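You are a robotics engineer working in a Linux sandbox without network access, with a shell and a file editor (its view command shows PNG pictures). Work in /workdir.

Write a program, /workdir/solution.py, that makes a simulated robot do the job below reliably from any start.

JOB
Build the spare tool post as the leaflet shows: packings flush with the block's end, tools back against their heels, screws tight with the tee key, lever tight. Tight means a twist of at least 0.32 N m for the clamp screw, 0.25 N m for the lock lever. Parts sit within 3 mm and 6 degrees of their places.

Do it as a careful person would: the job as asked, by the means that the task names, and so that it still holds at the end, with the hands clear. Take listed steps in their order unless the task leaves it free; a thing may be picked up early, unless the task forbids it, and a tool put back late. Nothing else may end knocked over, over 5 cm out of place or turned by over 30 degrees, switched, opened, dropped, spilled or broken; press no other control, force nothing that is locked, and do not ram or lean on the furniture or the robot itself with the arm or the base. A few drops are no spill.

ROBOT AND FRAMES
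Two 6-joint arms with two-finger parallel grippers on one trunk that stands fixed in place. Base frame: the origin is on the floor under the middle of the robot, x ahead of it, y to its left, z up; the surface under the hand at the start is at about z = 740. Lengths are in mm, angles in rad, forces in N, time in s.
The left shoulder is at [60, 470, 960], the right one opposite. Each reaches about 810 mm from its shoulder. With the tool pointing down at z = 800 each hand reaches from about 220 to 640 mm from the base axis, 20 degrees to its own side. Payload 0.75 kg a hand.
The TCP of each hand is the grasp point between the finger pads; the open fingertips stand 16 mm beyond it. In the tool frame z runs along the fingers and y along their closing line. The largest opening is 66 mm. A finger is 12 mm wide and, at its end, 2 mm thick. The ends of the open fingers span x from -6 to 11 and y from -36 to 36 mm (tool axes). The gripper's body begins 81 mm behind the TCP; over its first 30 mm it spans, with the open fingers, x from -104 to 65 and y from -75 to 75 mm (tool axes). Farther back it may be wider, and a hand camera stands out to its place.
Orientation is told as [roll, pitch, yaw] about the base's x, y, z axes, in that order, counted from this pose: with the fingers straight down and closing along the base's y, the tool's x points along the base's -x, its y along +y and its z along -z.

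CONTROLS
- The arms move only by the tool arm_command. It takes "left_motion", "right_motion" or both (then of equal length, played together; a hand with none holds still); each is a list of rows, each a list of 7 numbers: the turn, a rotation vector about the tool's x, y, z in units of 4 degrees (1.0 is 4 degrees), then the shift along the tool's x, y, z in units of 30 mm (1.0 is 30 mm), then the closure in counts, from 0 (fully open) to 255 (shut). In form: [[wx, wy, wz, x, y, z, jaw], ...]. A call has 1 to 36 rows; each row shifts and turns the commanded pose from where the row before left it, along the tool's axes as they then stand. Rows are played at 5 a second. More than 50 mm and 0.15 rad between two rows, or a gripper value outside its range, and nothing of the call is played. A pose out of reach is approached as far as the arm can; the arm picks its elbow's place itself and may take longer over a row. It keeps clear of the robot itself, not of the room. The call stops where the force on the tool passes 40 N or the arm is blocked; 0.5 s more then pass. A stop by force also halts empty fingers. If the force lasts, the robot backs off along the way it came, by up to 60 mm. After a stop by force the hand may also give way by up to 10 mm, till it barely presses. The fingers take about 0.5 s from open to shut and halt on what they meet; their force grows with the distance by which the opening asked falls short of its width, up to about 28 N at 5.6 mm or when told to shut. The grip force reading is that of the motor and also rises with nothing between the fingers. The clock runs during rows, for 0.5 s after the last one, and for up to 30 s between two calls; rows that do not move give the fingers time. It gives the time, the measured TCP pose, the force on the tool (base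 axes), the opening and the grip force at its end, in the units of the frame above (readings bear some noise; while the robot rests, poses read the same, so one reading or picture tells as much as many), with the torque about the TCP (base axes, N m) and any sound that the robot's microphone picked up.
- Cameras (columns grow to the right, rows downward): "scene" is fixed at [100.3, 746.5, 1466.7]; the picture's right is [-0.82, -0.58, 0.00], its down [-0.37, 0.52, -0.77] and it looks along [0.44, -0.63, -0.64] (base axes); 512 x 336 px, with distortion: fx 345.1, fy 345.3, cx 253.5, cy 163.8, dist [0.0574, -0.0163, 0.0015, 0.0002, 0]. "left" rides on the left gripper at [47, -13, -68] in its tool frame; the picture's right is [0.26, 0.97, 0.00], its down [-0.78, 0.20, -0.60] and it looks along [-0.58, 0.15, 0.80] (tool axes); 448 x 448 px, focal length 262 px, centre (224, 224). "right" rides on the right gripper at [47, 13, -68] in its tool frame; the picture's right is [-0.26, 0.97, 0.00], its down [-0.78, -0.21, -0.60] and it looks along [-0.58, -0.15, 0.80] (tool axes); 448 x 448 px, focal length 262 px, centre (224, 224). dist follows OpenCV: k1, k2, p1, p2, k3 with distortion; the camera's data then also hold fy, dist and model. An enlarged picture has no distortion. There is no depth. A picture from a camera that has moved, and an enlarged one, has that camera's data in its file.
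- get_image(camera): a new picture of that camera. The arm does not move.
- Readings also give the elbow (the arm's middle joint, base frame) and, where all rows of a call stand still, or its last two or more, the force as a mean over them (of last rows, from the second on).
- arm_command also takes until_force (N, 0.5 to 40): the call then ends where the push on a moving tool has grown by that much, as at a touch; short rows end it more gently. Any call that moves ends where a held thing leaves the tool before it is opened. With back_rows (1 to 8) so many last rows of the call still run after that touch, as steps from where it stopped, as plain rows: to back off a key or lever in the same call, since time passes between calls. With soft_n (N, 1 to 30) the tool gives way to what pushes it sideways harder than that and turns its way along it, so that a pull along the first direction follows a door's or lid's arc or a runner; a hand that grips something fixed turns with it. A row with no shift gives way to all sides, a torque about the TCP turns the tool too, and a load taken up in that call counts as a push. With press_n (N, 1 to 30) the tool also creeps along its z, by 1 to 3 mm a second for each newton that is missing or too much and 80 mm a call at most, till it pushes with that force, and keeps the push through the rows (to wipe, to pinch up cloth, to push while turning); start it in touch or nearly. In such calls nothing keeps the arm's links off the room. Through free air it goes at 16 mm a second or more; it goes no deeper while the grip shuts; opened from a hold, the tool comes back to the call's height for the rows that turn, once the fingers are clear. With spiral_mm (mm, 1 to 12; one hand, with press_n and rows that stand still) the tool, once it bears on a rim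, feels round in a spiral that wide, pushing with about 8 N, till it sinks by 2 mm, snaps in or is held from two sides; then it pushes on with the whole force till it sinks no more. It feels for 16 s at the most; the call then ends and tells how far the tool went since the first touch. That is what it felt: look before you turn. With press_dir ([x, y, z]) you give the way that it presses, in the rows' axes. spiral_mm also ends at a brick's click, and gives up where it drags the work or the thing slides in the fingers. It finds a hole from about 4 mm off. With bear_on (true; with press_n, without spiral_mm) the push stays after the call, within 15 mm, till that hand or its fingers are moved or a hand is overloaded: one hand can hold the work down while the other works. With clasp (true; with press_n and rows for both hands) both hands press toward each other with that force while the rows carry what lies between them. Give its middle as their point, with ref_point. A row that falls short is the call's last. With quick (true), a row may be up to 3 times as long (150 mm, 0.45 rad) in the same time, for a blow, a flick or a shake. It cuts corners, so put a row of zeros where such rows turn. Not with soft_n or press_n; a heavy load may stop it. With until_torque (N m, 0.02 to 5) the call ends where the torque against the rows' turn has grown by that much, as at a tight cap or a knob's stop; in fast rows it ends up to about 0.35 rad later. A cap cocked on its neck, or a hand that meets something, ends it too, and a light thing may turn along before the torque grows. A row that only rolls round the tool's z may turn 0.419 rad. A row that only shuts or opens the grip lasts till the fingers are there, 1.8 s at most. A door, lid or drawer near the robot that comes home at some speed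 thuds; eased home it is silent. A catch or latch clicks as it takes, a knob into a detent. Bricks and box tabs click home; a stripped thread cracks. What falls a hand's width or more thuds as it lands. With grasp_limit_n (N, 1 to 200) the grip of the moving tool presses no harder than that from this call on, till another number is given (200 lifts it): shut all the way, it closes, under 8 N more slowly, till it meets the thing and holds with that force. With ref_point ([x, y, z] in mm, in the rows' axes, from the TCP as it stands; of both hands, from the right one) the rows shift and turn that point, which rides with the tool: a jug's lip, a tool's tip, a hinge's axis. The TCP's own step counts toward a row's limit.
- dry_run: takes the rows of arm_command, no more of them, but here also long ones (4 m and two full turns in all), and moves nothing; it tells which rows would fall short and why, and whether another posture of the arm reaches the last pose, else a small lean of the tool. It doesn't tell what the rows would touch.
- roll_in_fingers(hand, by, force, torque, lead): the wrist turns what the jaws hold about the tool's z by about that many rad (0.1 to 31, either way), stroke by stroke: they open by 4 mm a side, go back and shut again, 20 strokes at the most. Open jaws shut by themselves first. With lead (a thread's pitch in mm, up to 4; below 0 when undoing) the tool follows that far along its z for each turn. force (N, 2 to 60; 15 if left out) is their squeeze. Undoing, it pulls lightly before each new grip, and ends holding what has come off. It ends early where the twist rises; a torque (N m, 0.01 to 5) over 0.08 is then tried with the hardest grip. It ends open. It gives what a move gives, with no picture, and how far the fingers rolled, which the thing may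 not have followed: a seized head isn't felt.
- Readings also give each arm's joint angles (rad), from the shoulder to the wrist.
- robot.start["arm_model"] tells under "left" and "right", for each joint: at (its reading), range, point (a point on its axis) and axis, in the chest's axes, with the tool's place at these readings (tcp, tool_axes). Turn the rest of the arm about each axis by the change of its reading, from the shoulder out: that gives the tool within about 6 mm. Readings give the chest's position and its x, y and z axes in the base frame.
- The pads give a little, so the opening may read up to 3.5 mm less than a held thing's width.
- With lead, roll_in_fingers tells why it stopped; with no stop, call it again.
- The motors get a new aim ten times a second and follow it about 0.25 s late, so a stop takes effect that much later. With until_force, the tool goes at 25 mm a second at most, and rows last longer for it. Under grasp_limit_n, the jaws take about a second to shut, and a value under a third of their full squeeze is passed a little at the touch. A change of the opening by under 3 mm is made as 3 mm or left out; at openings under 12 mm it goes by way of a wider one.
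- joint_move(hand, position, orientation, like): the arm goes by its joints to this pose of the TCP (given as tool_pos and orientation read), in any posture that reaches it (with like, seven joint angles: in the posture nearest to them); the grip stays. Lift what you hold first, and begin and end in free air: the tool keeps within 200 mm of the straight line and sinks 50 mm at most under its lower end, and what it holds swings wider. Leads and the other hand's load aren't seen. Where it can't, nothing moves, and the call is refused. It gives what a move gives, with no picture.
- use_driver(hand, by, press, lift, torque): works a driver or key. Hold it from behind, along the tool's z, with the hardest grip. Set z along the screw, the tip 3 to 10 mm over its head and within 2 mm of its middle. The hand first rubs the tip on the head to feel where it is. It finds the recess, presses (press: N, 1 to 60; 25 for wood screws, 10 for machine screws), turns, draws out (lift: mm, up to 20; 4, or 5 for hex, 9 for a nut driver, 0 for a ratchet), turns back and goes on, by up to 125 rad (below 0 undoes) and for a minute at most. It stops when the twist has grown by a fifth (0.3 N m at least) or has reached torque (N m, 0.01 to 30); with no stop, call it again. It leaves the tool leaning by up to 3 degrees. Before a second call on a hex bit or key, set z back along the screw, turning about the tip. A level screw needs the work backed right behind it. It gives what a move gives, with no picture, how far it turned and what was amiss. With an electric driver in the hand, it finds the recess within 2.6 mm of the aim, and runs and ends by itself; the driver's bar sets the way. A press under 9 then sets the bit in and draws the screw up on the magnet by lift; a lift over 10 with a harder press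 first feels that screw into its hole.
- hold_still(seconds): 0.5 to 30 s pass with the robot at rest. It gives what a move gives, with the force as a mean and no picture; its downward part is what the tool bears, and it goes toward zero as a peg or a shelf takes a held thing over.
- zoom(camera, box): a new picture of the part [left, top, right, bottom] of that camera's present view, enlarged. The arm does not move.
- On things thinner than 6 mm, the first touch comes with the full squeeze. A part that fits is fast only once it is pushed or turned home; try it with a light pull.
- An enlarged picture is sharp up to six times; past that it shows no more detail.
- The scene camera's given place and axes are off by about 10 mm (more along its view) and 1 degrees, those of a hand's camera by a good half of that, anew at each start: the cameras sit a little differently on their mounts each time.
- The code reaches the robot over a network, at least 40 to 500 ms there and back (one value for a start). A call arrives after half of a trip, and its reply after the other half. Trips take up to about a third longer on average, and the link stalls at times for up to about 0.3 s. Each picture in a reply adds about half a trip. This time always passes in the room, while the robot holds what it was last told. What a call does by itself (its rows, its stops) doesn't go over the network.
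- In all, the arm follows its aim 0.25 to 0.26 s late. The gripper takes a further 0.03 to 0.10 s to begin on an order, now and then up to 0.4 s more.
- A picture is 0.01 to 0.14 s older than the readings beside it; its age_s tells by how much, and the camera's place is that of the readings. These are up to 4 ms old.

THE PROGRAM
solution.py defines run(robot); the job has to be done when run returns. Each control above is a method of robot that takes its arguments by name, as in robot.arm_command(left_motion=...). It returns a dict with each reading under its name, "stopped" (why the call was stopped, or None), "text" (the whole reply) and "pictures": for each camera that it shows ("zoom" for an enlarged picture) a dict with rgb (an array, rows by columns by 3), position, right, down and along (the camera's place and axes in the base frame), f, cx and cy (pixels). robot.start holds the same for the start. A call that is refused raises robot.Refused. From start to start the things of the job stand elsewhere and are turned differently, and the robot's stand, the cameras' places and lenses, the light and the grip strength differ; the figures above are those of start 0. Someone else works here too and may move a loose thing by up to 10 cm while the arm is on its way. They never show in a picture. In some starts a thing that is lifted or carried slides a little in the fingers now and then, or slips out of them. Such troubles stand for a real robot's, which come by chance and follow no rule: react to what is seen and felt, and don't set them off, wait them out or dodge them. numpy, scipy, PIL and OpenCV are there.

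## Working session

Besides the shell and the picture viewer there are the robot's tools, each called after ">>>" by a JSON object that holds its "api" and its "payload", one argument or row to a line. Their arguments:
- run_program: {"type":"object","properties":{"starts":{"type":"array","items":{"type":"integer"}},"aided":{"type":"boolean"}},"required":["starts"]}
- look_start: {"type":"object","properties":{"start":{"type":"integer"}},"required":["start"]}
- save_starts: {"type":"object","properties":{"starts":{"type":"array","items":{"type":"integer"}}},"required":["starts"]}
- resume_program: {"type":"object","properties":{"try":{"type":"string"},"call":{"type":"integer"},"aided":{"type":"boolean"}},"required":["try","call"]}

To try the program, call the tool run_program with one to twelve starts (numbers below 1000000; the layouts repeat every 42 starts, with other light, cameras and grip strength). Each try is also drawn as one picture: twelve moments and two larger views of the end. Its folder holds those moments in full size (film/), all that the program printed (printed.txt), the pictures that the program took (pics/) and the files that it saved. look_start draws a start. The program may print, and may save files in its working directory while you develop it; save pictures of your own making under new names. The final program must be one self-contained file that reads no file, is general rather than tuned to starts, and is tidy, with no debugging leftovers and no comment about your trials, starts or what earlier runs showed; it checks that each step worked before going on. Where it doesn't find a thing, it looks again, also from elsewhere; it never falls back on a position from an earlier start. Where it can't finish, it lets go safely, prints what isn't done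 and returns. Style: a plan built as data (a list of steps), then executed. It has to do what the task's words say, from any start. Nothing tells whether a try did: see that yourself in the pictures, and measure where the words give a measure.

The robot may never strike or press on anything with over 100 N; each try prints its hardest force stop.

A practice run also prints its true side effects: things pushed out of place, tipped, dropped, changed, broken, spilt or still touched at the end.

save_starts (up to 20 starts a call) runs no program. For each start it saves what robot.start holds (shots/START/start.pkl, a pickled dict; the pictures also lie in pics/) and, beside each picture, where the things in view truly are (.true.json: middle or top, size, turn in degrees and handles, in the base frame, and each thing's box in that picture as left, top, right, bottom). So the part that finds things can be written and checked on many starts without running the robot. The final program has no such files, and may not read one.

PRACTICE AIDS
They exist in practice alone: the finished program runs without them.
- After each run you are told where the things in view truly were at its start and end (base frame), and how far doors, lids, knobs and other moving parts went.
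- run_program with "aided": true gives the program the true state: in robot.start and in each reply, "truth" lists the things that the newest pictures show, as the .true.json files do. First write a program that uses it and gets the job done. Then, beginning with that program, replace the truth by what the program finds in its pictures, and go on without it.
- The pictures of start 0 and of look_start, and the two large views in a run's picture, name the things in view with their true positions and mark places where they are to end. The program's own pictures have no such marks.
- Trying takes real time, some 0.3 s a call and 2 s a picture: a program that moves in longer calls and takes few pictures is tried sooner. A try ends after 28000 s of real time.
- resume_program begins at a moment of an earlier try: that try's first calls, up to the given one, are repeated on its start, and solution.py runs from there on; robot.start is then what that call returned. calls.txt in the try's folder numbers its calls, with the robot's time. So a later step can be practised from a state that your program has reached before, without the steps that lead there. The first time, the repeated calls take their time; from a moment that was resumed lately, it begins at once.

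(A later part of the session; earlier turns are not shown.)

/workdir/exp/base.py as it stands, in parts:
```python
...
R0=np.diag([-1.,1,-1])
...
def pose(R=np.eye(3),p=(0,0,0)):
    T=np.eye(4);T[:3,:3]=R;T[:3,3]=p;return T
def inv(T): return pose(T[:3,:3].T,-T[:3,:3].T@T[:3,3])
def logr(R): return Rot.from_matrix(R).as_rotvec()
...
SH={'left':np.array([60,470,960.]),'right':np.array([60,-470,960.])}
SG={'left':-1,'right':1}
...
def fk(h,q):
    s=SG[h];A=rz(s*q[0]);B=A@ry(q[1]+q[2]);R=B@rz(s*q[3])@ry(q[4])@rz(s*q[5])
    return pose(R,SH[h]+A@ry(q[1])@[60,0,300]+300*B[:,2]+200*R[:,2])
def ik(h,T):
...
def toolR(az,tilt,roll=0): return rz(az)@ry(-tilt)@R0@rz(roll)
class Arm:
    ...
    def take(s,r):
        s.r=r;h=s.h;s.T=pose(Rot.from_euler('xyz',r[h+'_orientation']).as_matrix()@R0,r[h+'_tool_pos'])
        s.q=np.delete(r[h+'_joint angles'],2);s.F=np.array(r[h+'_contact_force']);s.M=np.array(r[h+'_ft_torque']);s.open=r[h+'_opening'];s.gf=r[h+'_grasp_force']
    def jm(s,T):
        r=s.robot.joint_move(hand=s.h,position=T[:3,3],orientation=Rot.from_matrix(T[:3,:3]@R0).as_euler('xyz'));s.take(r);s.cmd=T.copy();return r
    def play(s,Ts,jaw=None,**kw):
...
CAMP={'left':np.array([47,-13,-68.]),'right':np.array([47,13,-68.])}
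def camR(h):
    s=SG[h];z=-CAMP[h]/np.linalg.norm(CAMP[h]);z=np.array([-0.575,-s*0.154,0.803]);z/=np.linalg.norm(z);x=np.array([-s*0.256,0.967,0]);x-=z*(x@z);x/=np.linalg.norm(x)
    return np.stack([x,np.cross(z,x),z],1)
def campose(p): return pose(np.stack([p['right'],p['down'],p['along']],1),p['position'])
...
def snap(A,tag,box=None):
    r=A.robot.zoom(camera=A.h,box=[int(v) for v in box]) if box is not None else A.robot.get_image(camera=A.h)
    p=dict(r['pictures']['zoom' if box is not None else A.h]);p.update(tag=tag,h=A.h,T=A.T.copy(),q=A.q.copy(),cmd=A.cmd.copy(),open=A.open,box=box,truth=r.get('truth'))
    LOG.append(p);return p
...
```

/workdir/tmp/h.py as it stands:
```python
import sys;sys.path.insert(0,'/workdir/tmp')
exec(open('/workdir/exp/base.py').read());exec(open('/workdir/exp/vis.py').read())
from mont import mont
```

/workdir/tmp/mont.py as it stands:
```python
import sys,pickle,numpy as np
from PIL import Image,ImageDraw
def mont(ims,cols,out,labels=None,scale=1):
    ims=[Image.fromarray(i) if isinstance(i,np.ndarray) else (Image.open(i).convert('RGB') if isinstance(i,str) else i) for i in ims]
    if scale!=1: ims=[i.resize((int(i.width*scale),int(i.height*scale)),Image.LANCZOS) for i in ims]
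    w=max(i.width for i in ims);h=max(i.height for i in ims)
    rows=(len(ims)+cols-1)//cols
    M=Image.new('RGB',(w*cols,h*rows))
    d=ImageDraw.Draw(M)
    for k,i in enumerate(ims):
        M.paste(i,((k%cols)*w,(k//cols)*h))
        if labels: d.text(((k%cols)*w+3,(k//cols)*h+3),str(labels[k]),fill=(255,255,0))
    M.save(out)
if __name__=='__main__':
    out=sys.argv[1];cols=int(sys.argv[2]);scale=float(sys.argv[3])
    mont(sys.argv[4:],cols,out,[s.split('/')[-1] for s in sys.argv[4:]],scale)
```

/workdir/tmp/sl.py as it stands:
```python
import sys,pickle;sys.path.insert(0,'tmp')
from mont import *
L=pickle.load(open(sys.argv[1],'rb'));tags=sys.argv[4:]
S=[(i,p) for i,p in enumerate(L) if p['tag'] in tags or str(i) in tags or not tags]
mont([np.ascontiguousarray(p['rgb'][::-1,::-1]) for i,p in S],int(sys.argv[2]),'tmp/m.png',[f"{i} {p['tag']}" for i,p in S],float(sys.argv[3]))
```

```bash
cd /workdir; cat shots/0/*/000_scene.true.json 2>/dev/null | head -150 || ls -R shots/0; cat exp/e4.py; cat tmp/f_fing2.py
```

```text
{"time_s": 0.0, "things": [{"name": "bronze pivot sleeve", "centre": [442.0, 23.0, 764.0], "size": [18.0, 18.0, 48.0], "yaw": 88.0, "tilt": 0, "foot_top_z": [740.0, 788.0], "box": [305, 177, 312, 193]}, {"name": "seating ring", "centre": [723.0, 318.0, 744.0], "size": [54.0, 54.0, 8.0], "yaw": 32.0, "tilt": 0, "foot_top_z": [740.0, 748.0], "box": [161, 202, 181, 217]}, {"name": "slotted tool block", "centre": [529.0, 233.0, 761.0], "size": [56.0, 52.0, 42.0], "yaw": 90.0, "tilt": 0, "foot_top_z": [740.0, 782.0], "box": [228, 201, 257, 232]}, {"name": "heeled packing", "centre": [431.0, 447.0, 748.0], "size": [12.0, 78.0, 17.0], "yaw": -113.0, "tilt": 0, "foot_top_z": [740.0, 757.0], "box": [210, 284, 230, 316]}, {"name": "green lathe tool",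 "centre": [679.0, 426.0, 746.0], "size": [12.0, 96.0, 12.0], "yaw": -100.0, "tilt": 0, "foot_top_z": [740.0, 752.0], "box": [139, 230, 164, 255]}, {"name": "heeled packing", "centre": [402.0, 303.0, 748.0], "size": [12.0, 78.0, 17.0], "yaw": 177.0, "tilt": 0, "foot_top_z": [740.0, 757.0], "box": [255, 249, 278, 273]}, {"name": "green lathe tool", "centre": [540.0, 388.0, 746.0], "size": [12.0, 96.0, 12.0], "yaw": -107.0, "tilt": 0, "foot_top_z": [740.0, 752.0], "box": [189, 244, 214, 273]}, {"name": "tall post collar", "centre": [542.0, -382.0, 754.0], "size": [24.0, 24.0, 28.0], "yaw": 34.0, "tilt": 0, "foot_top_z": [740.0, 768.0], "box": [336, 115, 341, 124]}, {"name": "brass thrust washer", "centre": [659.0, -107.0, 762.0], "size": [28.0, 28.0, 5.0], "yaw": -126.0, "tilt": 0, "foot_top_z": [760.0, 765.0], "box": [267, 138, 274, 144]}, {"name": "clamp screw", "centre": [412.0, -49.0, 745.0], "size": [13.0, 13.0, 30.0], "yaw": -64.0, "tilt": 81, "foot_top_z": [737.0, 754.0], "box": [326, 178, 331, 185]}, {"name": "clamp screw", "centre": [546.0, -171.0, 745.0], "size": [13.0, 13.0, 30.0], "yaw": -115.0, "tilt": 81, "foot_top_z": [735.0, 755.0]}, {"name": "clamp screw", "centre": [367.0, -268.0, 745.0], "size": [13.0, 13.0, 30.0], "yaw": 87.0, "tilt": 81, "foot_top_z": [735.0, 755.0], "box": [364, 149, 374, 153]}, {"name": "clamp screw", "centre": [370.0, -354.0, 745.0], "size": [13.0, 13.0, 30.0], "yaw": 96.0, "tilt": 81, "foot_top_z": [737.0, 754.0], "box": [375, 136, 380, 142]}, {"name": "lock lever", "centre": [650.0, -264.0, 751.0], "size": [30.0, 83.0, 44.0], "yaw": -16.0, "tilt": 90, "foot_top_z": [730.0, 772.0], "box": [285, 122, 308, 131]}, {"name": "screw block", "centre": [450.0, -280.0, 751.0], "size": [170.0, 44.0, 22.0], "yaw": -90.0, "tilt": 0, "foot_top_z":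 [740.0, 762.0], "box": [331, 127, 364, 156]}, {"name": "washer peg", "centre": [659.0, -107.0, 752.0], "size": [44.0, 44.0, 24.0], "yaw": -126.0, "tilt": 0, "foot_top_z": [740.0, 764.0], "box": [264, 140, 280, 151]}]}def run(robot):
    L=Arm(robot,'left');R=Arm(robot,'right')
    for A in (L,R):
        A.jm(pose(toolR(SG[A.h]*.2,0.9),(450,-300*SG[A.h],1100)))
        for j in (0,70,128,160):
            A.play([A.cmd]*4,jaw=j)
            snap(A,'own')
    save()
exec(open('tmp/h.py').read())
from scipy.optimize import least_squares
G=[]
for s in range(4):
    L=pickle.load(open(f'runs/011_start{s}/log.pkl','rb'))
    for h in SH: G.append((h,[p for p in L if p['h']==h]))
d0=dict(ax=6.5,az=16.5,bx=-3.4,bz=16.5,Ax=17.,Ay=0.,Bx=-18.,By=0.,oy=2.,ox=6.5,Ox=17.,Oy=17.,px=1.5,pz=-3.5,Ix=9.,Jx=-11.,y0=0.)
K=list(d0)
def lines(d,op):
    g=type('G',(),d);out=[]
    a=np.array([g.ax,0,g.az]);b=np.array([g.bx,0,g.bz]);A=np.array([g.Ax,g.Ay,-30]);B=np.array([g.Bx,g.By,-45]);pp=np.array([g.px,g.Ay*.4,g.pz])
    for s in (-1,1):
        for l in [(a,b),(a,A),(b,B),((g.ox,g.oy,g.az),(g.Ox,g.Oy,-30)),(pp,(g.Ix,g.Ay,-35)),(pp,(g.Jx,g.By,-45))]:
            out.append((np.array(l)+[0,op/2+g.y0,0])*[1,s,1])
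    return out
def pts(d,op):
    t=(np.arange(14)+.5)/14;Ls=lines(d,op)
    return np.concatenate([a+np.outer(t,b-a) for a,b in Ls]),np.concatenate([np.tile(unit(b-a),(14,1)) for a,b in Ls])
def mount(h,m): return pose(camR(h),CAMP[h])@pose(rot(m[:3]),m[3:])
Vs=[[View(p,np.eye(4)) for p in ps[:3]] for h,ps in G]
x=np.r_[[d0[k] for k in K],np.zeros(6*len(G))];n_=len(K)
for gi,(h,ps) in enumerate(G):
    best=None
    for dz in (-10,-5,0,5,10):
        v=Vs[gi][0];v.C=mount(h,[0,0,0,0,0,dz]);sh=Shape(lines=lines(d0,ps[0]['open']))
        T=slide_to(v,sh,np.eye(4),40);T,H,s,n=refine(v,sh,T,info(.5,5))
        if best is None or s>best[0]: best=(s,inv(mount(h,np.zeros(6)))@inv(T)@v.C)
    x[n_+6*gi:][:6]=np.r_[logr(best[1][:3,:3]),best[1][:3,3]];print(h,round(best[0],2),x[n_+6*gi:][:6])
for sig in (5,4,3,2,1.5,1,1):
    d=dict(zip(K,x));Ms=[]
    for gi,(h,ps) in enumerate(G):
        for v in Vs[gi]:
            v.C=mount(h,x[n_+6*gi:][:6]);X,V=pts(d,v.p['open']);u,n=v.outline(X,V);ok=v.inside(u,8)
            if v.p['open']<40: ok&=(X[:,1]*SG[h]<0)|(X[:,2]>-5)
            at,w=v.profile(u[ok],n[ok],int(3*sig+2));m,k=match(at,w,np.zeros(ok.sum()),sig);Ms.append((gi,v,ok,u[ok]+n[ok]*m[:,None],n[ok],np.sqrt(k)))
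    def res(x):
        d=dict(zip(K,x));r=[];P={}
        for gi,v,ok,u,n,k in Ms:
            v.C=mount(G[gi][0],x[n_+6*gi:][:6]);o=round(v.p['open'],1)
            if o not in P: P[o]=pts(d,o)[0]
            r.append(k*((v.pix(P[o][ok])-u)*n).sum(1))
        r.append((x[n_:].reshape(-1,6)/[.01,.01,.01,3,3,6]).ravel());r.append([((d['az']+d['bz'])/2-16)*10,(d['az']-d['bz'])*10]);r.append((x[:n_]-[d0[k] for k in K])/10)
        return np.concatenate(r)
    s=least_squares(res,x,x_scale='jac',max_nfev=5);x=s.x
print({k:round(float(v),2) for k,v in zip(K,x)},np.std(s.fun));print(x[n_:].reshape(-1,6)*[57,57,57,1,1,1])
d=dict(zip(K,x));res(x)
mont([draw(v,[(Shape(lines=lines(d,v.p['open'])),np.eye(4))],1.1,.5) for v in Vs[1]+Vs[4]],3,'tmp/m.png')
```

```bash
cd /workdir; for d in runs/00[2-8]_start0; do echo $d; ls $d $d/pics | tr '\n' ' ' | cut -c1-700; echo; done
```

```text
runs/002_start0
runs/002_start0: calls.txt film film.png pics printed.txt solution.py  runs/002_start0/pics: 000_left.json 000_left.png 000_right.json 000_right.png 000_scene.json 000_scene.png 001_zoom.json 001_zoom.png 002_zoom.json 002_zoom.png 003_zoom.json 003_zoom.png 004_zoom.json 004_zoom.png 005_zoom.json 005_zoom.png 006_zoom.json 006_zoom.png 007_zoom.json 007_zoom.png 

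runs/003_start0
runs/003_start0: calls.txt film film.png pics printed.txt solution.py  runs/003_start0/pics: 000_left.json 000_left.png 000_right.json 000_right.png 000_scene.json 000_scene.png 

runs/004_start0
runs/004_start0: calls.txt film film.png pics printed.txt solution.py  runs/004_start0/pics: 000_left.json 000_left.png 000_right.json 000_right.png 000_scene.json 000_scene.png 003_right.json 003_right.png 006_right.json 006_right.png 

runs/005_start0
runs/005_start0: calls.txt film film.png pics printed.txt solution.py  runs/005_start0/pics: 000_left.json 000_left.png 000_right.json 000_right.png 000_scene.json 000_scene.png 003_right.json 003_right.png 004_zoom.json 004_zoom.png 005_zoom.json 005_zoom.png 006_zoom.json 006_zoom.png 008_zoom.json 008_zoom.png 009_zoom.json 009_zoom.png 010_zoom.json 010_zoom.png 011_zoom.json 011_zoom.png 012_zoom.json 012_zoom.png 013_zoom.json 013_zoom.png 014_zoom.json 014_zoom.png 015_zoom.json 015_zoom.png 016_zoom.json 016_zoom.png 

runs/006_start0
runs/006_start0: calls.txt film film.png pics printed.txt solution.py  runs/006_start0/pics: 000_left.json 000_left.png 000_right.json 000_right.png 000_scene.json 000_scene.png 003_right.json 003_right.png 004_zoom.json 004_zoom.png 005_zoom.json 005_zoom.png 006_zoom.json 006_zoom.png 008_zoom.json 008_zoom.png 009_zoom.json 009_zoom.png 010_zoom.json 010_zoom.png 011_zoom.json 011_zoom.png 012_zoom.json 012_zoom.png 

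runs/007_start0
runs/007_start0: calls.txt film film.png pics printed.txt solution.py  runs/007_start0/pics: 000_left.json 000_left.png 000_right.json 000_right.png 000_scene.json 000_scene.png 

runs/008_start0
runs/008_start0: calls.txt film film.png pics printed.txt solution.py  runs/008_start0/pics: 000_left.json 000_left.png 000_right.json 000_right.png 000_scene.json 000_scene.png 
```

```bash
cd /workdir; python - <<'E'
import sys;sys.path.insert(0,'tmp')
from mont import *
import glob
fs=sorted(glob.glob('runs/005_start0/pics/0*_zoom.png'))
mont([Image.open(f).convert('RGB').rotate(180) for f in fs],4,'tmp/m.png',[f[-12:] for f in fs],1)
E
```

```text
(no output)
```

View /workdir/tmp/m.png

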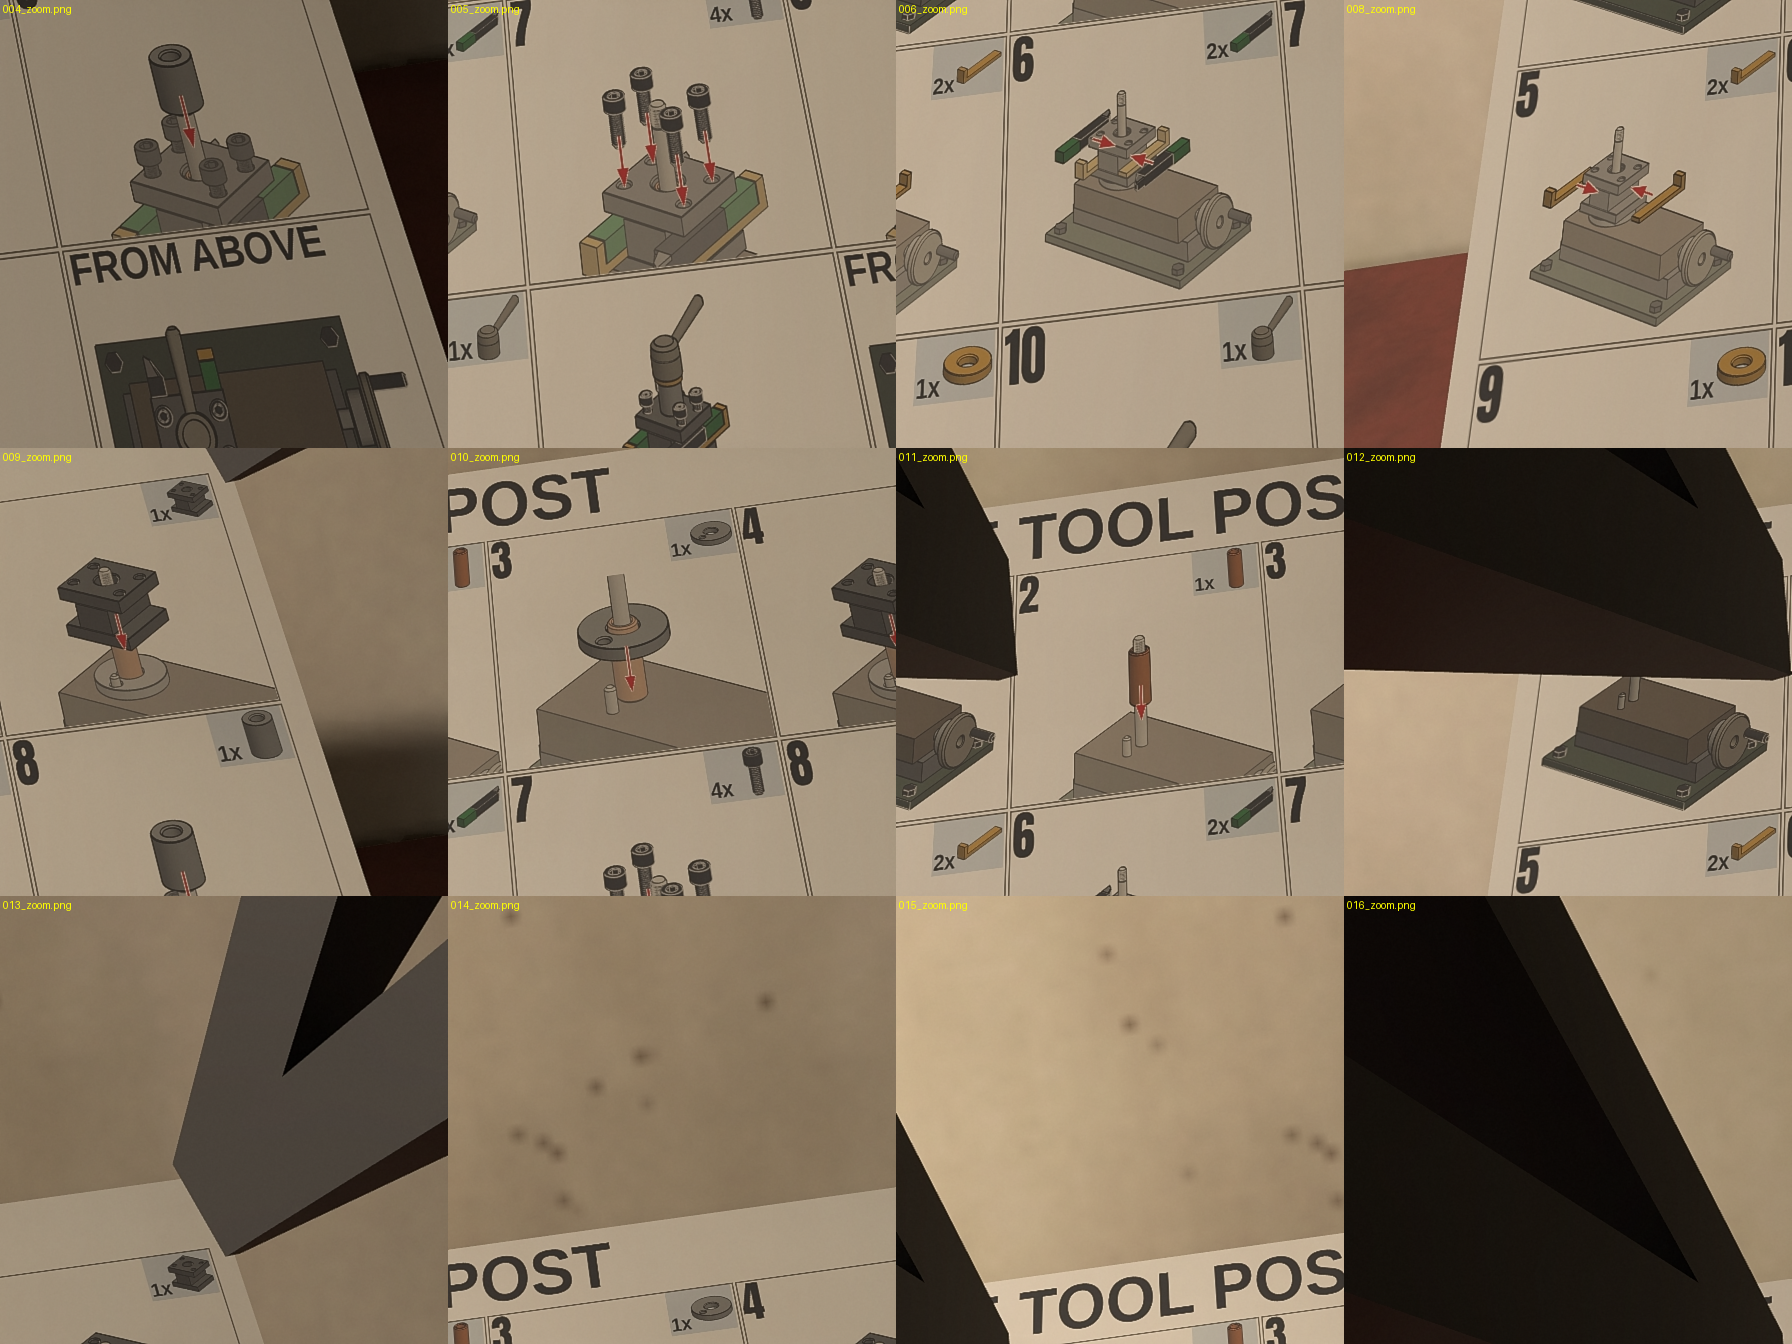

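```bash
cd /workdir; python tmp/sl.py runs/010_start0/log.pkl 4 1 other own; python - <<'E'
exec(open('tmp/h.py').read())
L=pickle.load(open('runs/010_start0/log.pkl','rb'))
np.set_printoptions(precision=2)
for p in L[:24]:
    h=p['h'];CM=pose(camR(h),CAMP[h]);q=ik(h,campose(p)@inv(CM));q2=ik(h,p['T'])
    print(p['tag'],h,(q-p['q'])*1000,(q2-p['q'])*1000,fk(h,p['q'])[:3,3]-p['T'][:3,3], (inv(p['T'])@campose(p))[:3,3])
print([ (p['tag'],p['h']) for p in L[:14]])
E
```

```text
own right [ 1.22 -0.95  4.62 -7.46 -4.12  7.24] [ 0.85 -2.36  2.96 -0.26  0.33  1.36] [ 0.81  0.28 -0.02] [ 47.47  13.21 -67.13]
own right [ 1.14 -0.63  3.92 -6.97 -4.18  6.66] [ 0.85 -2.36  2.96 -0.26  0.33  1.36] [ 0.81  0.28 -0.02] [ 47.31  13.25 -67.08]
own right [-0.73  0.7   2.22 -5.67 -3.59  5.5 ] [-0.65 -2.01  2.5  -1.15 -0.27  2.28] [ 0.06  0.76 -0.15] [ 47.36  13.16 -66.83]
own right [-0.59  0.83  1.79 -5.76 -3.44  5.48] [-0.65 -2.01  2.5  -1.15 -0.27  2.28] [ 0.06  0.76 -0.15] [ 47.25  13.25 -66.85]
own right [-0.55 -0.89  2.06 -5.91 -3.91  5.62] [-0.29 -2.92  1.37  0.37  0.08  0.15] [ 0.26  0.54 -1.06] [ 47.34  13.   -66.93]
own right [-0.53 -0.86  2.02 -5.97 -3.8   5.46] [-0.29 -2.92  1.37  0.37  0.08  0.15] [ 0.26  0.54 -1.06] [ 47.34  13.   -66.93]
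own right [ 0.48  0.07  2.88 -6.06 -2.46  4.48] [ 0.71 -1.59  2.36 -3.33  1.73  3.57] [0.41 0.56 0.12] [ 47.3   13.14 -67.16]
own right [ 0.48  0.13  3.11 -6.27 -2.71  4.83] [ 0.71 -1.59  2.36 -3.33  1.73  3.57] [0.41 0.56 0.12] [ 47.39  13.14 -67.11]
other left [ 0.87 -1.33 -1.62  8.62 -2.12 -8.45] [-0.56 -2.1   2.35  1.95  1.59 -1.12] [ 0.75 -0.48  0.02] [ 44.85 -13.01 -67.89]
other left [ 1.33 -2.93 -3.8   8.68 -1.67 -7.8 ] [-0.56 -2.1   2.35  1.95  1.59 -1.12] [ 0.75 -0.48  0.02] [ 43.85 -13.2  -68.73]
other left [ 1.15 -4.76 -5.52  9.86 -2.24 -8.88] [-0.56 -2.1   2.35  1.95  1.59 -1.12] [ 0.75 -0.48  0.02] [ 42.87 -13.16 -69.6 ]
other left [ 0.72 -4.81  5.86 -2.17 -3.29  2.79] [-0.44 -2.36  3.04  1.66 -0.27 -0.52] [ 0.26 -0.84  0.32] [ 47.17 -13.18 -68.49]
other left [ 1.1  -5.96  6.48 -2.16 -3.18  2.77] [-0.44 -2.36  3.04  1.66 -0.27 -0.52] [ 0.26 -0.84  0.32] [ 47.2  -13.18 -68.84]
other left [ 1.18 -7.67  6.6  -1.81 -3.34  1.6 ] [-0.44 -2.36  3.04  1.66 -0.27 -0.52] [ 0.26 -0.84  0.32] [ 46.88 -13.1  -69.39]
other left [-0.91  4.25 -8.85  5.26  4.36 -0.2 ] [ 0.18 -1.96  2.4  -0.34 -0.52 -0.1 ] [ 0.4  -0.16 -0.21] [ 46.33 -11.69 -68.24]
other left [ -1.43   5.13 -10.3    5.51   4.95  -0.36] [ 0.18 -1.96  2.4  -0.34 -0.52 -0.1 ] [ 0.4  -0.16 -0.21] [ 46.46 -11.43 -68.37]
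other left [ -1.68   6.63 -12.46   5.44   6.02   0.14] [ 0.18 -1.96  2.4  -0.34 -0.52 -0.1 ] [ 0.4  -0.16 -0.21] [ 46.6  -11.15 -68.38]
ring left [-1.61 -3.09  5.35  3.87 -4.43 -3.73] [-0.93 -2.96  3.94  0.33 -1.38  0.76] [ 0.47 -0.65 -0.51] [ 47.1  -12.82 -67.77]
ring left [ 0.57 -2.97  4.02 -4.84 -2.02  3.73] [-0.68 -2.17  3.23 -1.96 -0.88  2.44] [ 0.24 -0.65 -0.38] [ 47.06 -13.45 -68.44]
slide left [-2.23 -1.   -1.96  5.87  3.94 -5.68] [-0.82 -2.38  1.66  2.27  0.89 -0.52] [ 0.33 -0.3  -0.72] [ 46.76 -12.02 -68.04]
slide left [ 0.7  -3.75  3.15 -1.78 -3.51 -0.44] [ 0.51 -3.47  3.62 -2.04 -2.01  1.39] [ 0.23 -0.4  -0.82] [ 46.82 -13.2  -68.25]
slide left [-0.97 -0.27 -1.43  3.65 -1.27 -1.53] [-0.29 -1.53  3.32  0.77 -3.15  0.62] [-0.   -0.05  0.11] [ 46.36 -12.81 -68.63]
slide left [-0.54 -0.88 -2.03  3.22 -0.23 -2.5 ] [ 0.21 -0.25  0.11  1.84  0.43 -0.65] [ 0.4   0.29 -0.09] [ 46.65 -12.58 -68.82]
slide left [ 1.03 -4.2   3.98  0.81 -3.43 -0.87] [ 0.51 -1.3   0.23  1.25  0.25 -0.55] [ 0.45  0.24 -0.58] [ 47.14 -13.03 -68.49]
[('own', 'right'), ('own', 'right'), ('own', 'right'), ('own', 'right'), ('own', 'right'), ('own', 'right'), ('own', 'right'), ('own', 'right'), ('other', 'left'), ('other', 'left'), ('other', 'left'), ('other', 'left'), ('other', 'left'), ('other', 'left')]
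```

View /workdir/tmp/m.png

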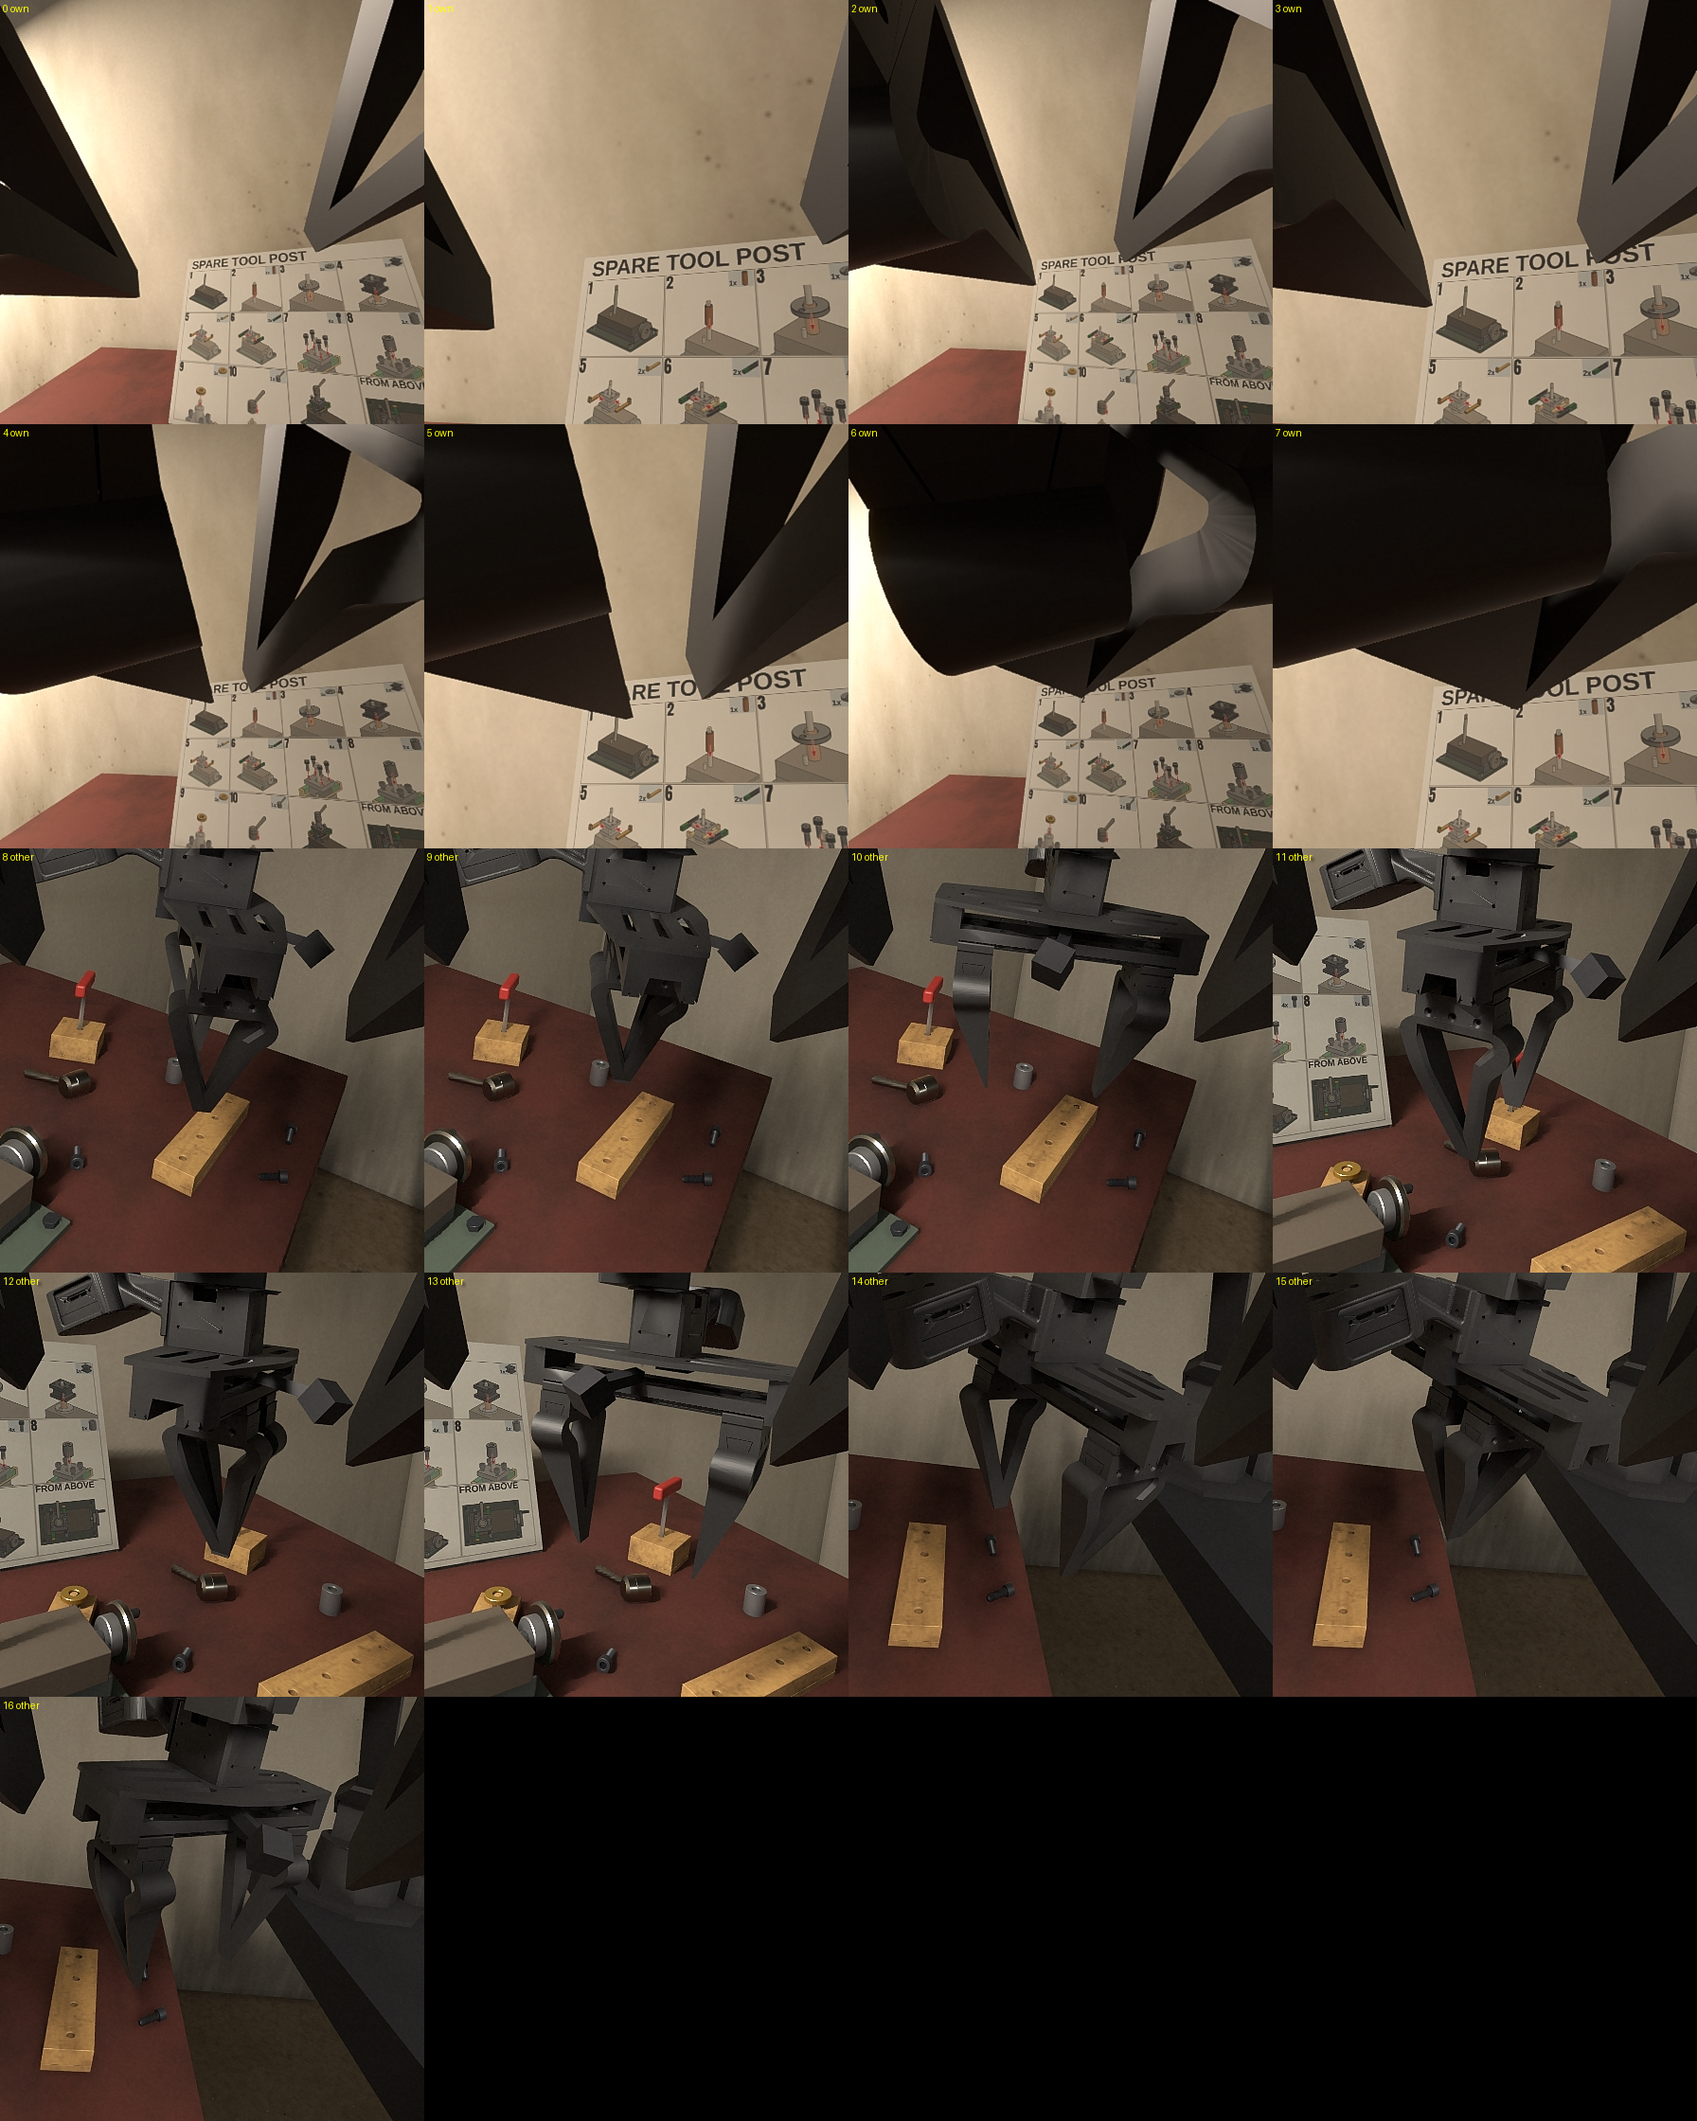

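```bash
cd /workdir; python - <<'E'
exec(open('tmp/h.py').read())
for h in SH:
  A=[]
  for s in range(20):
    r=pickle.load(open(f'shots/{s}/start.pkl','rb'))
    T=pose(Rot.from_euler('xyz',r[h+'_orientation']).as_matrix()@R0,r[h+'_tool_pos']);p=r['pictures'][h]
    M=inv(T)@campose(p);A.append(np.r_[M[:3,3],1000*logr(camR(h).T@M[:3,:3]),p['f'],p['cx'],p['cy'],r[h+'_opening']])
  A=np.array(A);print(h,A.mean(0),A.std(0));print(A[:6])
print({k:(v if k!='rgb' else 0) for k,v in p.items()})
E
```

```text
left [ 47.55 -12.86 -68.53  -1.83  -1.72  -0.38 262.3  224.   224.    65.98] [0.59 0.53 0.18 1.05 0.97 0.87 0.   0.   0.   0.07]
[[ 47.14 -13.42 -68.56  -1.32  -1.94   0.43 262.3  224.   224.    65.9 ]
 [ 48.22 -13.08 -68.68  -0.3   -1.71  -1.26 262.3  224.   224.    65.9 ]
 [ 47.72 -11.79 -68.36  -2.55  -1.41  -0.02 262.3  224.   224.    65.9 ]
 [ 47.29 -13.76 -68.9   -2.07  -2.79  -1.03 262.3  224.   224.    66.  ]
 [ 48.56 -13.15 -68.58  -1.24  -0.51  -1.16 262.3  224.   224.    66.  ]
 [ 48.12 -13.15 -68.52  -3.58  -1.44  -1.3  262.3  224.   224.    66.  ]]
right [ 47.27  12.67 -67.67  -1.51   1.4    0.21 262.3  224.   224.    65.98] [0.6  0.54 0.25 1.11 0.93 1.03 0.   0.   0.   0.07]
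[[ 47.05  13.21 -67.91  -1.64  -0.44   0.32 262.3  224.   224.    65.9 ]
 [ 46.71  12.38 -67.78   0.04   1.22   0.24 262.3  224.   224.    65.9 ]
 [ 48.11  11.98 -67.71  -1.31   1.62   1.63 262.3  224.   224.    65.9 ]
 [ 46.84  13.29 -67.53  -0.27   0.94   0.24 262.3  224.   224.    66.  ]
 [ 46.58  12.18 -67.43  -1.79   3.39  -0.58 262.3  224.   224.    66.  ]
 [ 46.87  12.92 -67.61  -3.34   2.23   0.04 262.3  224.   224.    66.  ]]
{'position': array([ 321.3, -186.1, 1087.8]), 'right': array([ 0.26,  0.97, -0.01]), 'down': array([ 0.78, -0.2 ,  0.59]), 'along': array([ 0.57, -0.16, -0.8 ]), 'f': 262.3, 'cx': 224.0, 'cy': 224.0, 'age_s': 0.031, 'rgb': 0}
```

```bash
cd /workdir; cat > exp/e5.py <<'E'
def run(robot):
    out=[]
    rng=np.random.default_rng(1)
    for h in ('left','right'):
        A=Arm(robot,h);s=SG[h]
        for k,(r,z,tilt) in enumerate([(400,900,0),(560,930,.1),(650,950,.7),(700,930,.8),(480,1050,.5)]):
            az=s*.3;T=pose(toolR(az,tilt),SH[h]*[1,1,0]+[r*np.cos(az),r*np.sin(az),z])
            A.jm(T);q=ik(h,T)
            def rec(tag,qc): out.append(dict(h=h,k=k,tag=tag,qc=qc.copy(),T=A.T.copy(),q=A.q.copy(),t=A.r['clock'],F=A.F.copy()))
            rec('jm',q)
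            for d in (1,-1):
                dq=d*np.array([.03,.06,-.04,.03,.03,.03])
                A.play([fk(h,q+dq*f) for f in np.linspace(0,1,6)[1:]] if d>0 else [fk(h,q+dq*f) for f in np.linspace(-1,1,11)[1:]]);rec('ramp%d'%d,q+dq)
                for t in (.5,2,5):
                    A.take(robot.hold_still(seconds=t));rec('hold',q+dq)
                if k in (0,2):
                    p=snap(A,'x',[200,200,248,248]);out[-1]['C']=campose(p)
        A.jm(pose(toolR(0,0),(350,-s*400,1050)))
    pickle.dump(out,open('log.pkl','wb'))
E
cat exp/base.py exp/e5.py > solution.py
```

```text
(no output)
```

>>> {"api": "run_program", "payload": {
  "starts": [0,1,2],
  "aided": true
}}

```text
start 0: the program ran to its end; ended at 274 s after 100 calls; force stops 0; side effects: none; picture: runs/012_start0/film.png
truly, at the start (base frame, mm): bronze pivot sleeve middle [442.0, 23.0, 764.0], turned 88.0 degrees; seating ring middle [723.0, 318.0, 744.0], turned 32.0 degrees; slotted tool block middle [529.0, 233.0, 761.0], turned 90.0 degrees; heeled packing middle [431.0, 447.0, 748.0], turned -113.0 degrees; green lathe tool middle [679.0, 426.0, 746.0], turned -100.0 degrees; heeled packing middle [402.0, 303.0, 748.0], turned 177.0 degrees; green lathe tool middle [540.0, 388.0, 746.0], turned -107.0 degrees; tall post collar middle [542.0, -382.0, 754.0], turned 34.0 degrees; brass thrust washer middle [659.0, -107.0, 762.0], turned -126.0 degrees; clamp screw middle [412.0, -49.0, 745.0], turned -64.0 degrees; clamp screw middle [546.0, -171.0, 745.0], turned -115.0 degrees; clamp screw middle [367.0, -268.0, 745.0], turned 87.0 degrees; clamp screw middle [370.0, -354.0, 745.0], turned 96.0 degrees; lock lever middle [650.0, -264.0, 751.0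], turned -16.0 degrees; screw block middle [450.0, -280.0, 751.0], turned -90.0 degrees; washer peg middle [659.0, -107.0, 752.0], turned -126.0 degrees
truly, at the end (base frame, mm): bronze pivot sleeve middle [442.0, 23.0, 764.0], turned 88.0 degrees; seating ring middle [723.0, 318.0, 744.0], turned 32.0 degrees; slotted tool block middle [529.0, 233.0, 761.0], turned 90.0 degrees; heeled packing middle [431.0, 447.0, 748.0], turned -113.0 degrees; green lathe tool middle [679.0, 426.0, 746.0], turned -100.0 degrees; heeled packing middle [402.0, 303.0, 748.0], turned 177.0 degrees; green lathe tool middle [540.0, 388.0, 746.0], turned -107.0 degrees; tall post collar middle [542.0, -382.0, 754.0], turned 34.0 degrees; clamp screw middle [412.0, -49.0, 745.0], turned -64.0 degrees; clamp screw middle [367.0, -268.0, 745.0], turned 87.0 degrees; clamp screw middle [370.0, -354.0, 745.0], turned 96.0 degrees; packing rest middle [450.0, 360.0, 747.0], turned -90.0 degrees; screw block middle [450.0, -280.0, 751.0], turned -90.0 degrees; red tee key middle [690.0, -361.0, 799.0], turned -66.0 degrees; key block middle [690.0, -361.0, 757.0], turned -66.0 degrees

start 1: the program ran to its end; ended at 246 s after 100 calls; force stops 0; side effects: none; picture: runs/012_start1/film.png
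truly, at the start (base frame, mm): bronze pivot sleeve middle [318.0, 27.0, 764.0], turned 170.0 degrees; seating ring middle [374.0, -84.0, 744.0], turned 79.0 degrees; slotted tool block middle [363.0, 148.0, 761.0], turned 24.0 degrees; heeled packing middle [421.0, 425.0, 748.0], turned 73.0 degrees; green lathe tool middle [731.0, 282.0, 746.0], turned -29.0 degrees; heeled packing middle [339.0, 325.0, 748.0], turned 136.0 degrees; green lathe tool middle [503.0, 311.0, 746.0], turned -60.0 degrees; tall post collar middle [328.0, -252.0, 754.0], turned 21.0 degrees; brass thrust washer middle [373.0, -180.0, 762.0], turned -55.0 degrees; clamp screw middle [504.0, -311.0, 745.0], turned -159.0 degrees; clamp screw middle [460.0, -343.0, 745.0], turned -81.0 degrees; clamp screw middle [345.0, -383.0, 745.0], turned 144.0 degrees; clamp screw middle [412.0, -492.0, 745.0], turned -95.0 degrees; lock lever middle [601.0, -270.0, 751.0], turned 164.0 degrees; packing rest middle [400.0, 310.0, 747.0], turned -90.0 degrees; washer peg middle [373.0, -180.0, 752.0], turned -55.0 degrees
truly, at the end (base frame, mm): bronze pivot sleeve middle [318.0, 27.0, 764.0], turned 170.0 degrees; seating ring middle [374.0, -84.0, 744.0], turned 79.0 degrees; slotted tool block middle [363.0, 148.0, 761.0], turned 24.0 degrees; heeled packing middle [421.0, 425.0, 748.0], turned 73.0 degrees; green lathe tool middle [731.0, 282.0, 746.0], turned -29.0 degrees; heeled packing middle [339.0, 325.0, 748.0], turned 136.0 degrees; tall post collar middle [328.0, -252.0, 754.0], turned 21.0 degrees; brass thrust washer middle [373.0, -180.0, 762.0], turned -55.0 degrees; clamp screw middle [504.0, -311.0, 745.0], turned -159.0 degrees; clamp screw middle [460.0, -343.0, 745.0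], turned -81.0 degrees; clamp screw middle [345.0, -383.0, 745.0], turned 144.0 degrees; clamp screw middle [412.0, -492.0, 745.0], turned -95.0 degrees; lock lever middle [601.0, -270.0, 751.0], turned 164.0 degrees; red tee key middle [520.0, -400.0, 799.0], turned -89.0 degrees; screw block middle [400.0, -330.0, 751.0], turned -90.0 degrees; packing rest middle [400.0, 310.0, 747.0], turned -90.0 degrees

start 2: the program ran to its end; ended at 262 s after 100 calls; force stops 0; side effects: none; picture: runs/012_start2/film.png
truly, at the start (base frame, mm): bronze pivot sleeve middle [280.0, 77.0, 764.0], turned -25.0 degrees; seating ring middle [418.0, 291.0, 744.0], turned 42.0 degrees; slotted tool block middle [311.0, 159.0, 761.0], turned -125.0 degrees; heeled packing middle [313.0, 408.0, 758.0], turned -132.0 degrees; green lathe tool middle [499.0, 500.0, 746.0], turned 163.0 degrees; heeled packing middle [270.0, 300.0, 748.0], turned 148.0 degrees; green lathe tool middle [510.0, 351.0, 746.0], turned 136.0 degrees; tall post collar middle [451.0, 201.0, 754.0], turned -41.0 degrees; brass thrust washer middle [383.0, -95.0, 762.0], turned -57.0 degrees; clamp screw middle [312.0, -7.0, 745.0], turned 110.0 degrees; clamp screw middle [433.0, -240.0, 745.0], turned -59.0 degrees; clamp screw middle [288.0, -202.0, 745.0], turned 133.0 degrees; clamp screw middle [269.0, -139.0, 745.0], turned 43.0 degrees; lock lever middle [555.0, -114.0, 751.0], turned -61.0 degrees; washer peg middle [383.0, -95.0, 752.0], turned -57.0 degrees; screw block middle [350.0, -230.0, 751.0], turned -90.0 degrees
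truly, at the end (base frame, mm): bronze pivot sleeve middle [280.0, 77.0, 764.0], turned -25.0 degrees; seating ring middle [418.0, 291.0, 744.0], turned 42.0 degrees; slotted tool block middle [311.0, 159.0, 761.0], turned -125.0 degrees; heeled packing middle [313.0, 408.0, 758.0], turned -132.0 degrees; green lathe tool middle [499.0, 500.0, 746.0], turned 163.0 degrees; heeled packing middle [270.0, 300.0, 748.0], turned 148.0 degrees; green lathe tool middle [510.0, 351.0, 746.0], turned 136.0 degrees; tall post collar middle [451.0, 201.0, 754.0], turned -41.0 degrees; clamp screw middle [433.0, -240.0, 745.0], turned -59.0 degrees; lock lever middle [555.0, -114.0, 751.0], turned -61.0 degrees; packing rest middle [303.0, 427.0, 747.0], turned -59.0 degrees; screw block middle [350.0, -230.0, 751.0], turned -90.0 degrees; red tee key middle [635.0, -302.0, 799.0], turned -97.0 degrees; key block middle [635.0, -302.0, 757.0], turned -97.0 degrees; washer peg middle [383.0, -95.0, 752.0], turned -57.0 degrees
```

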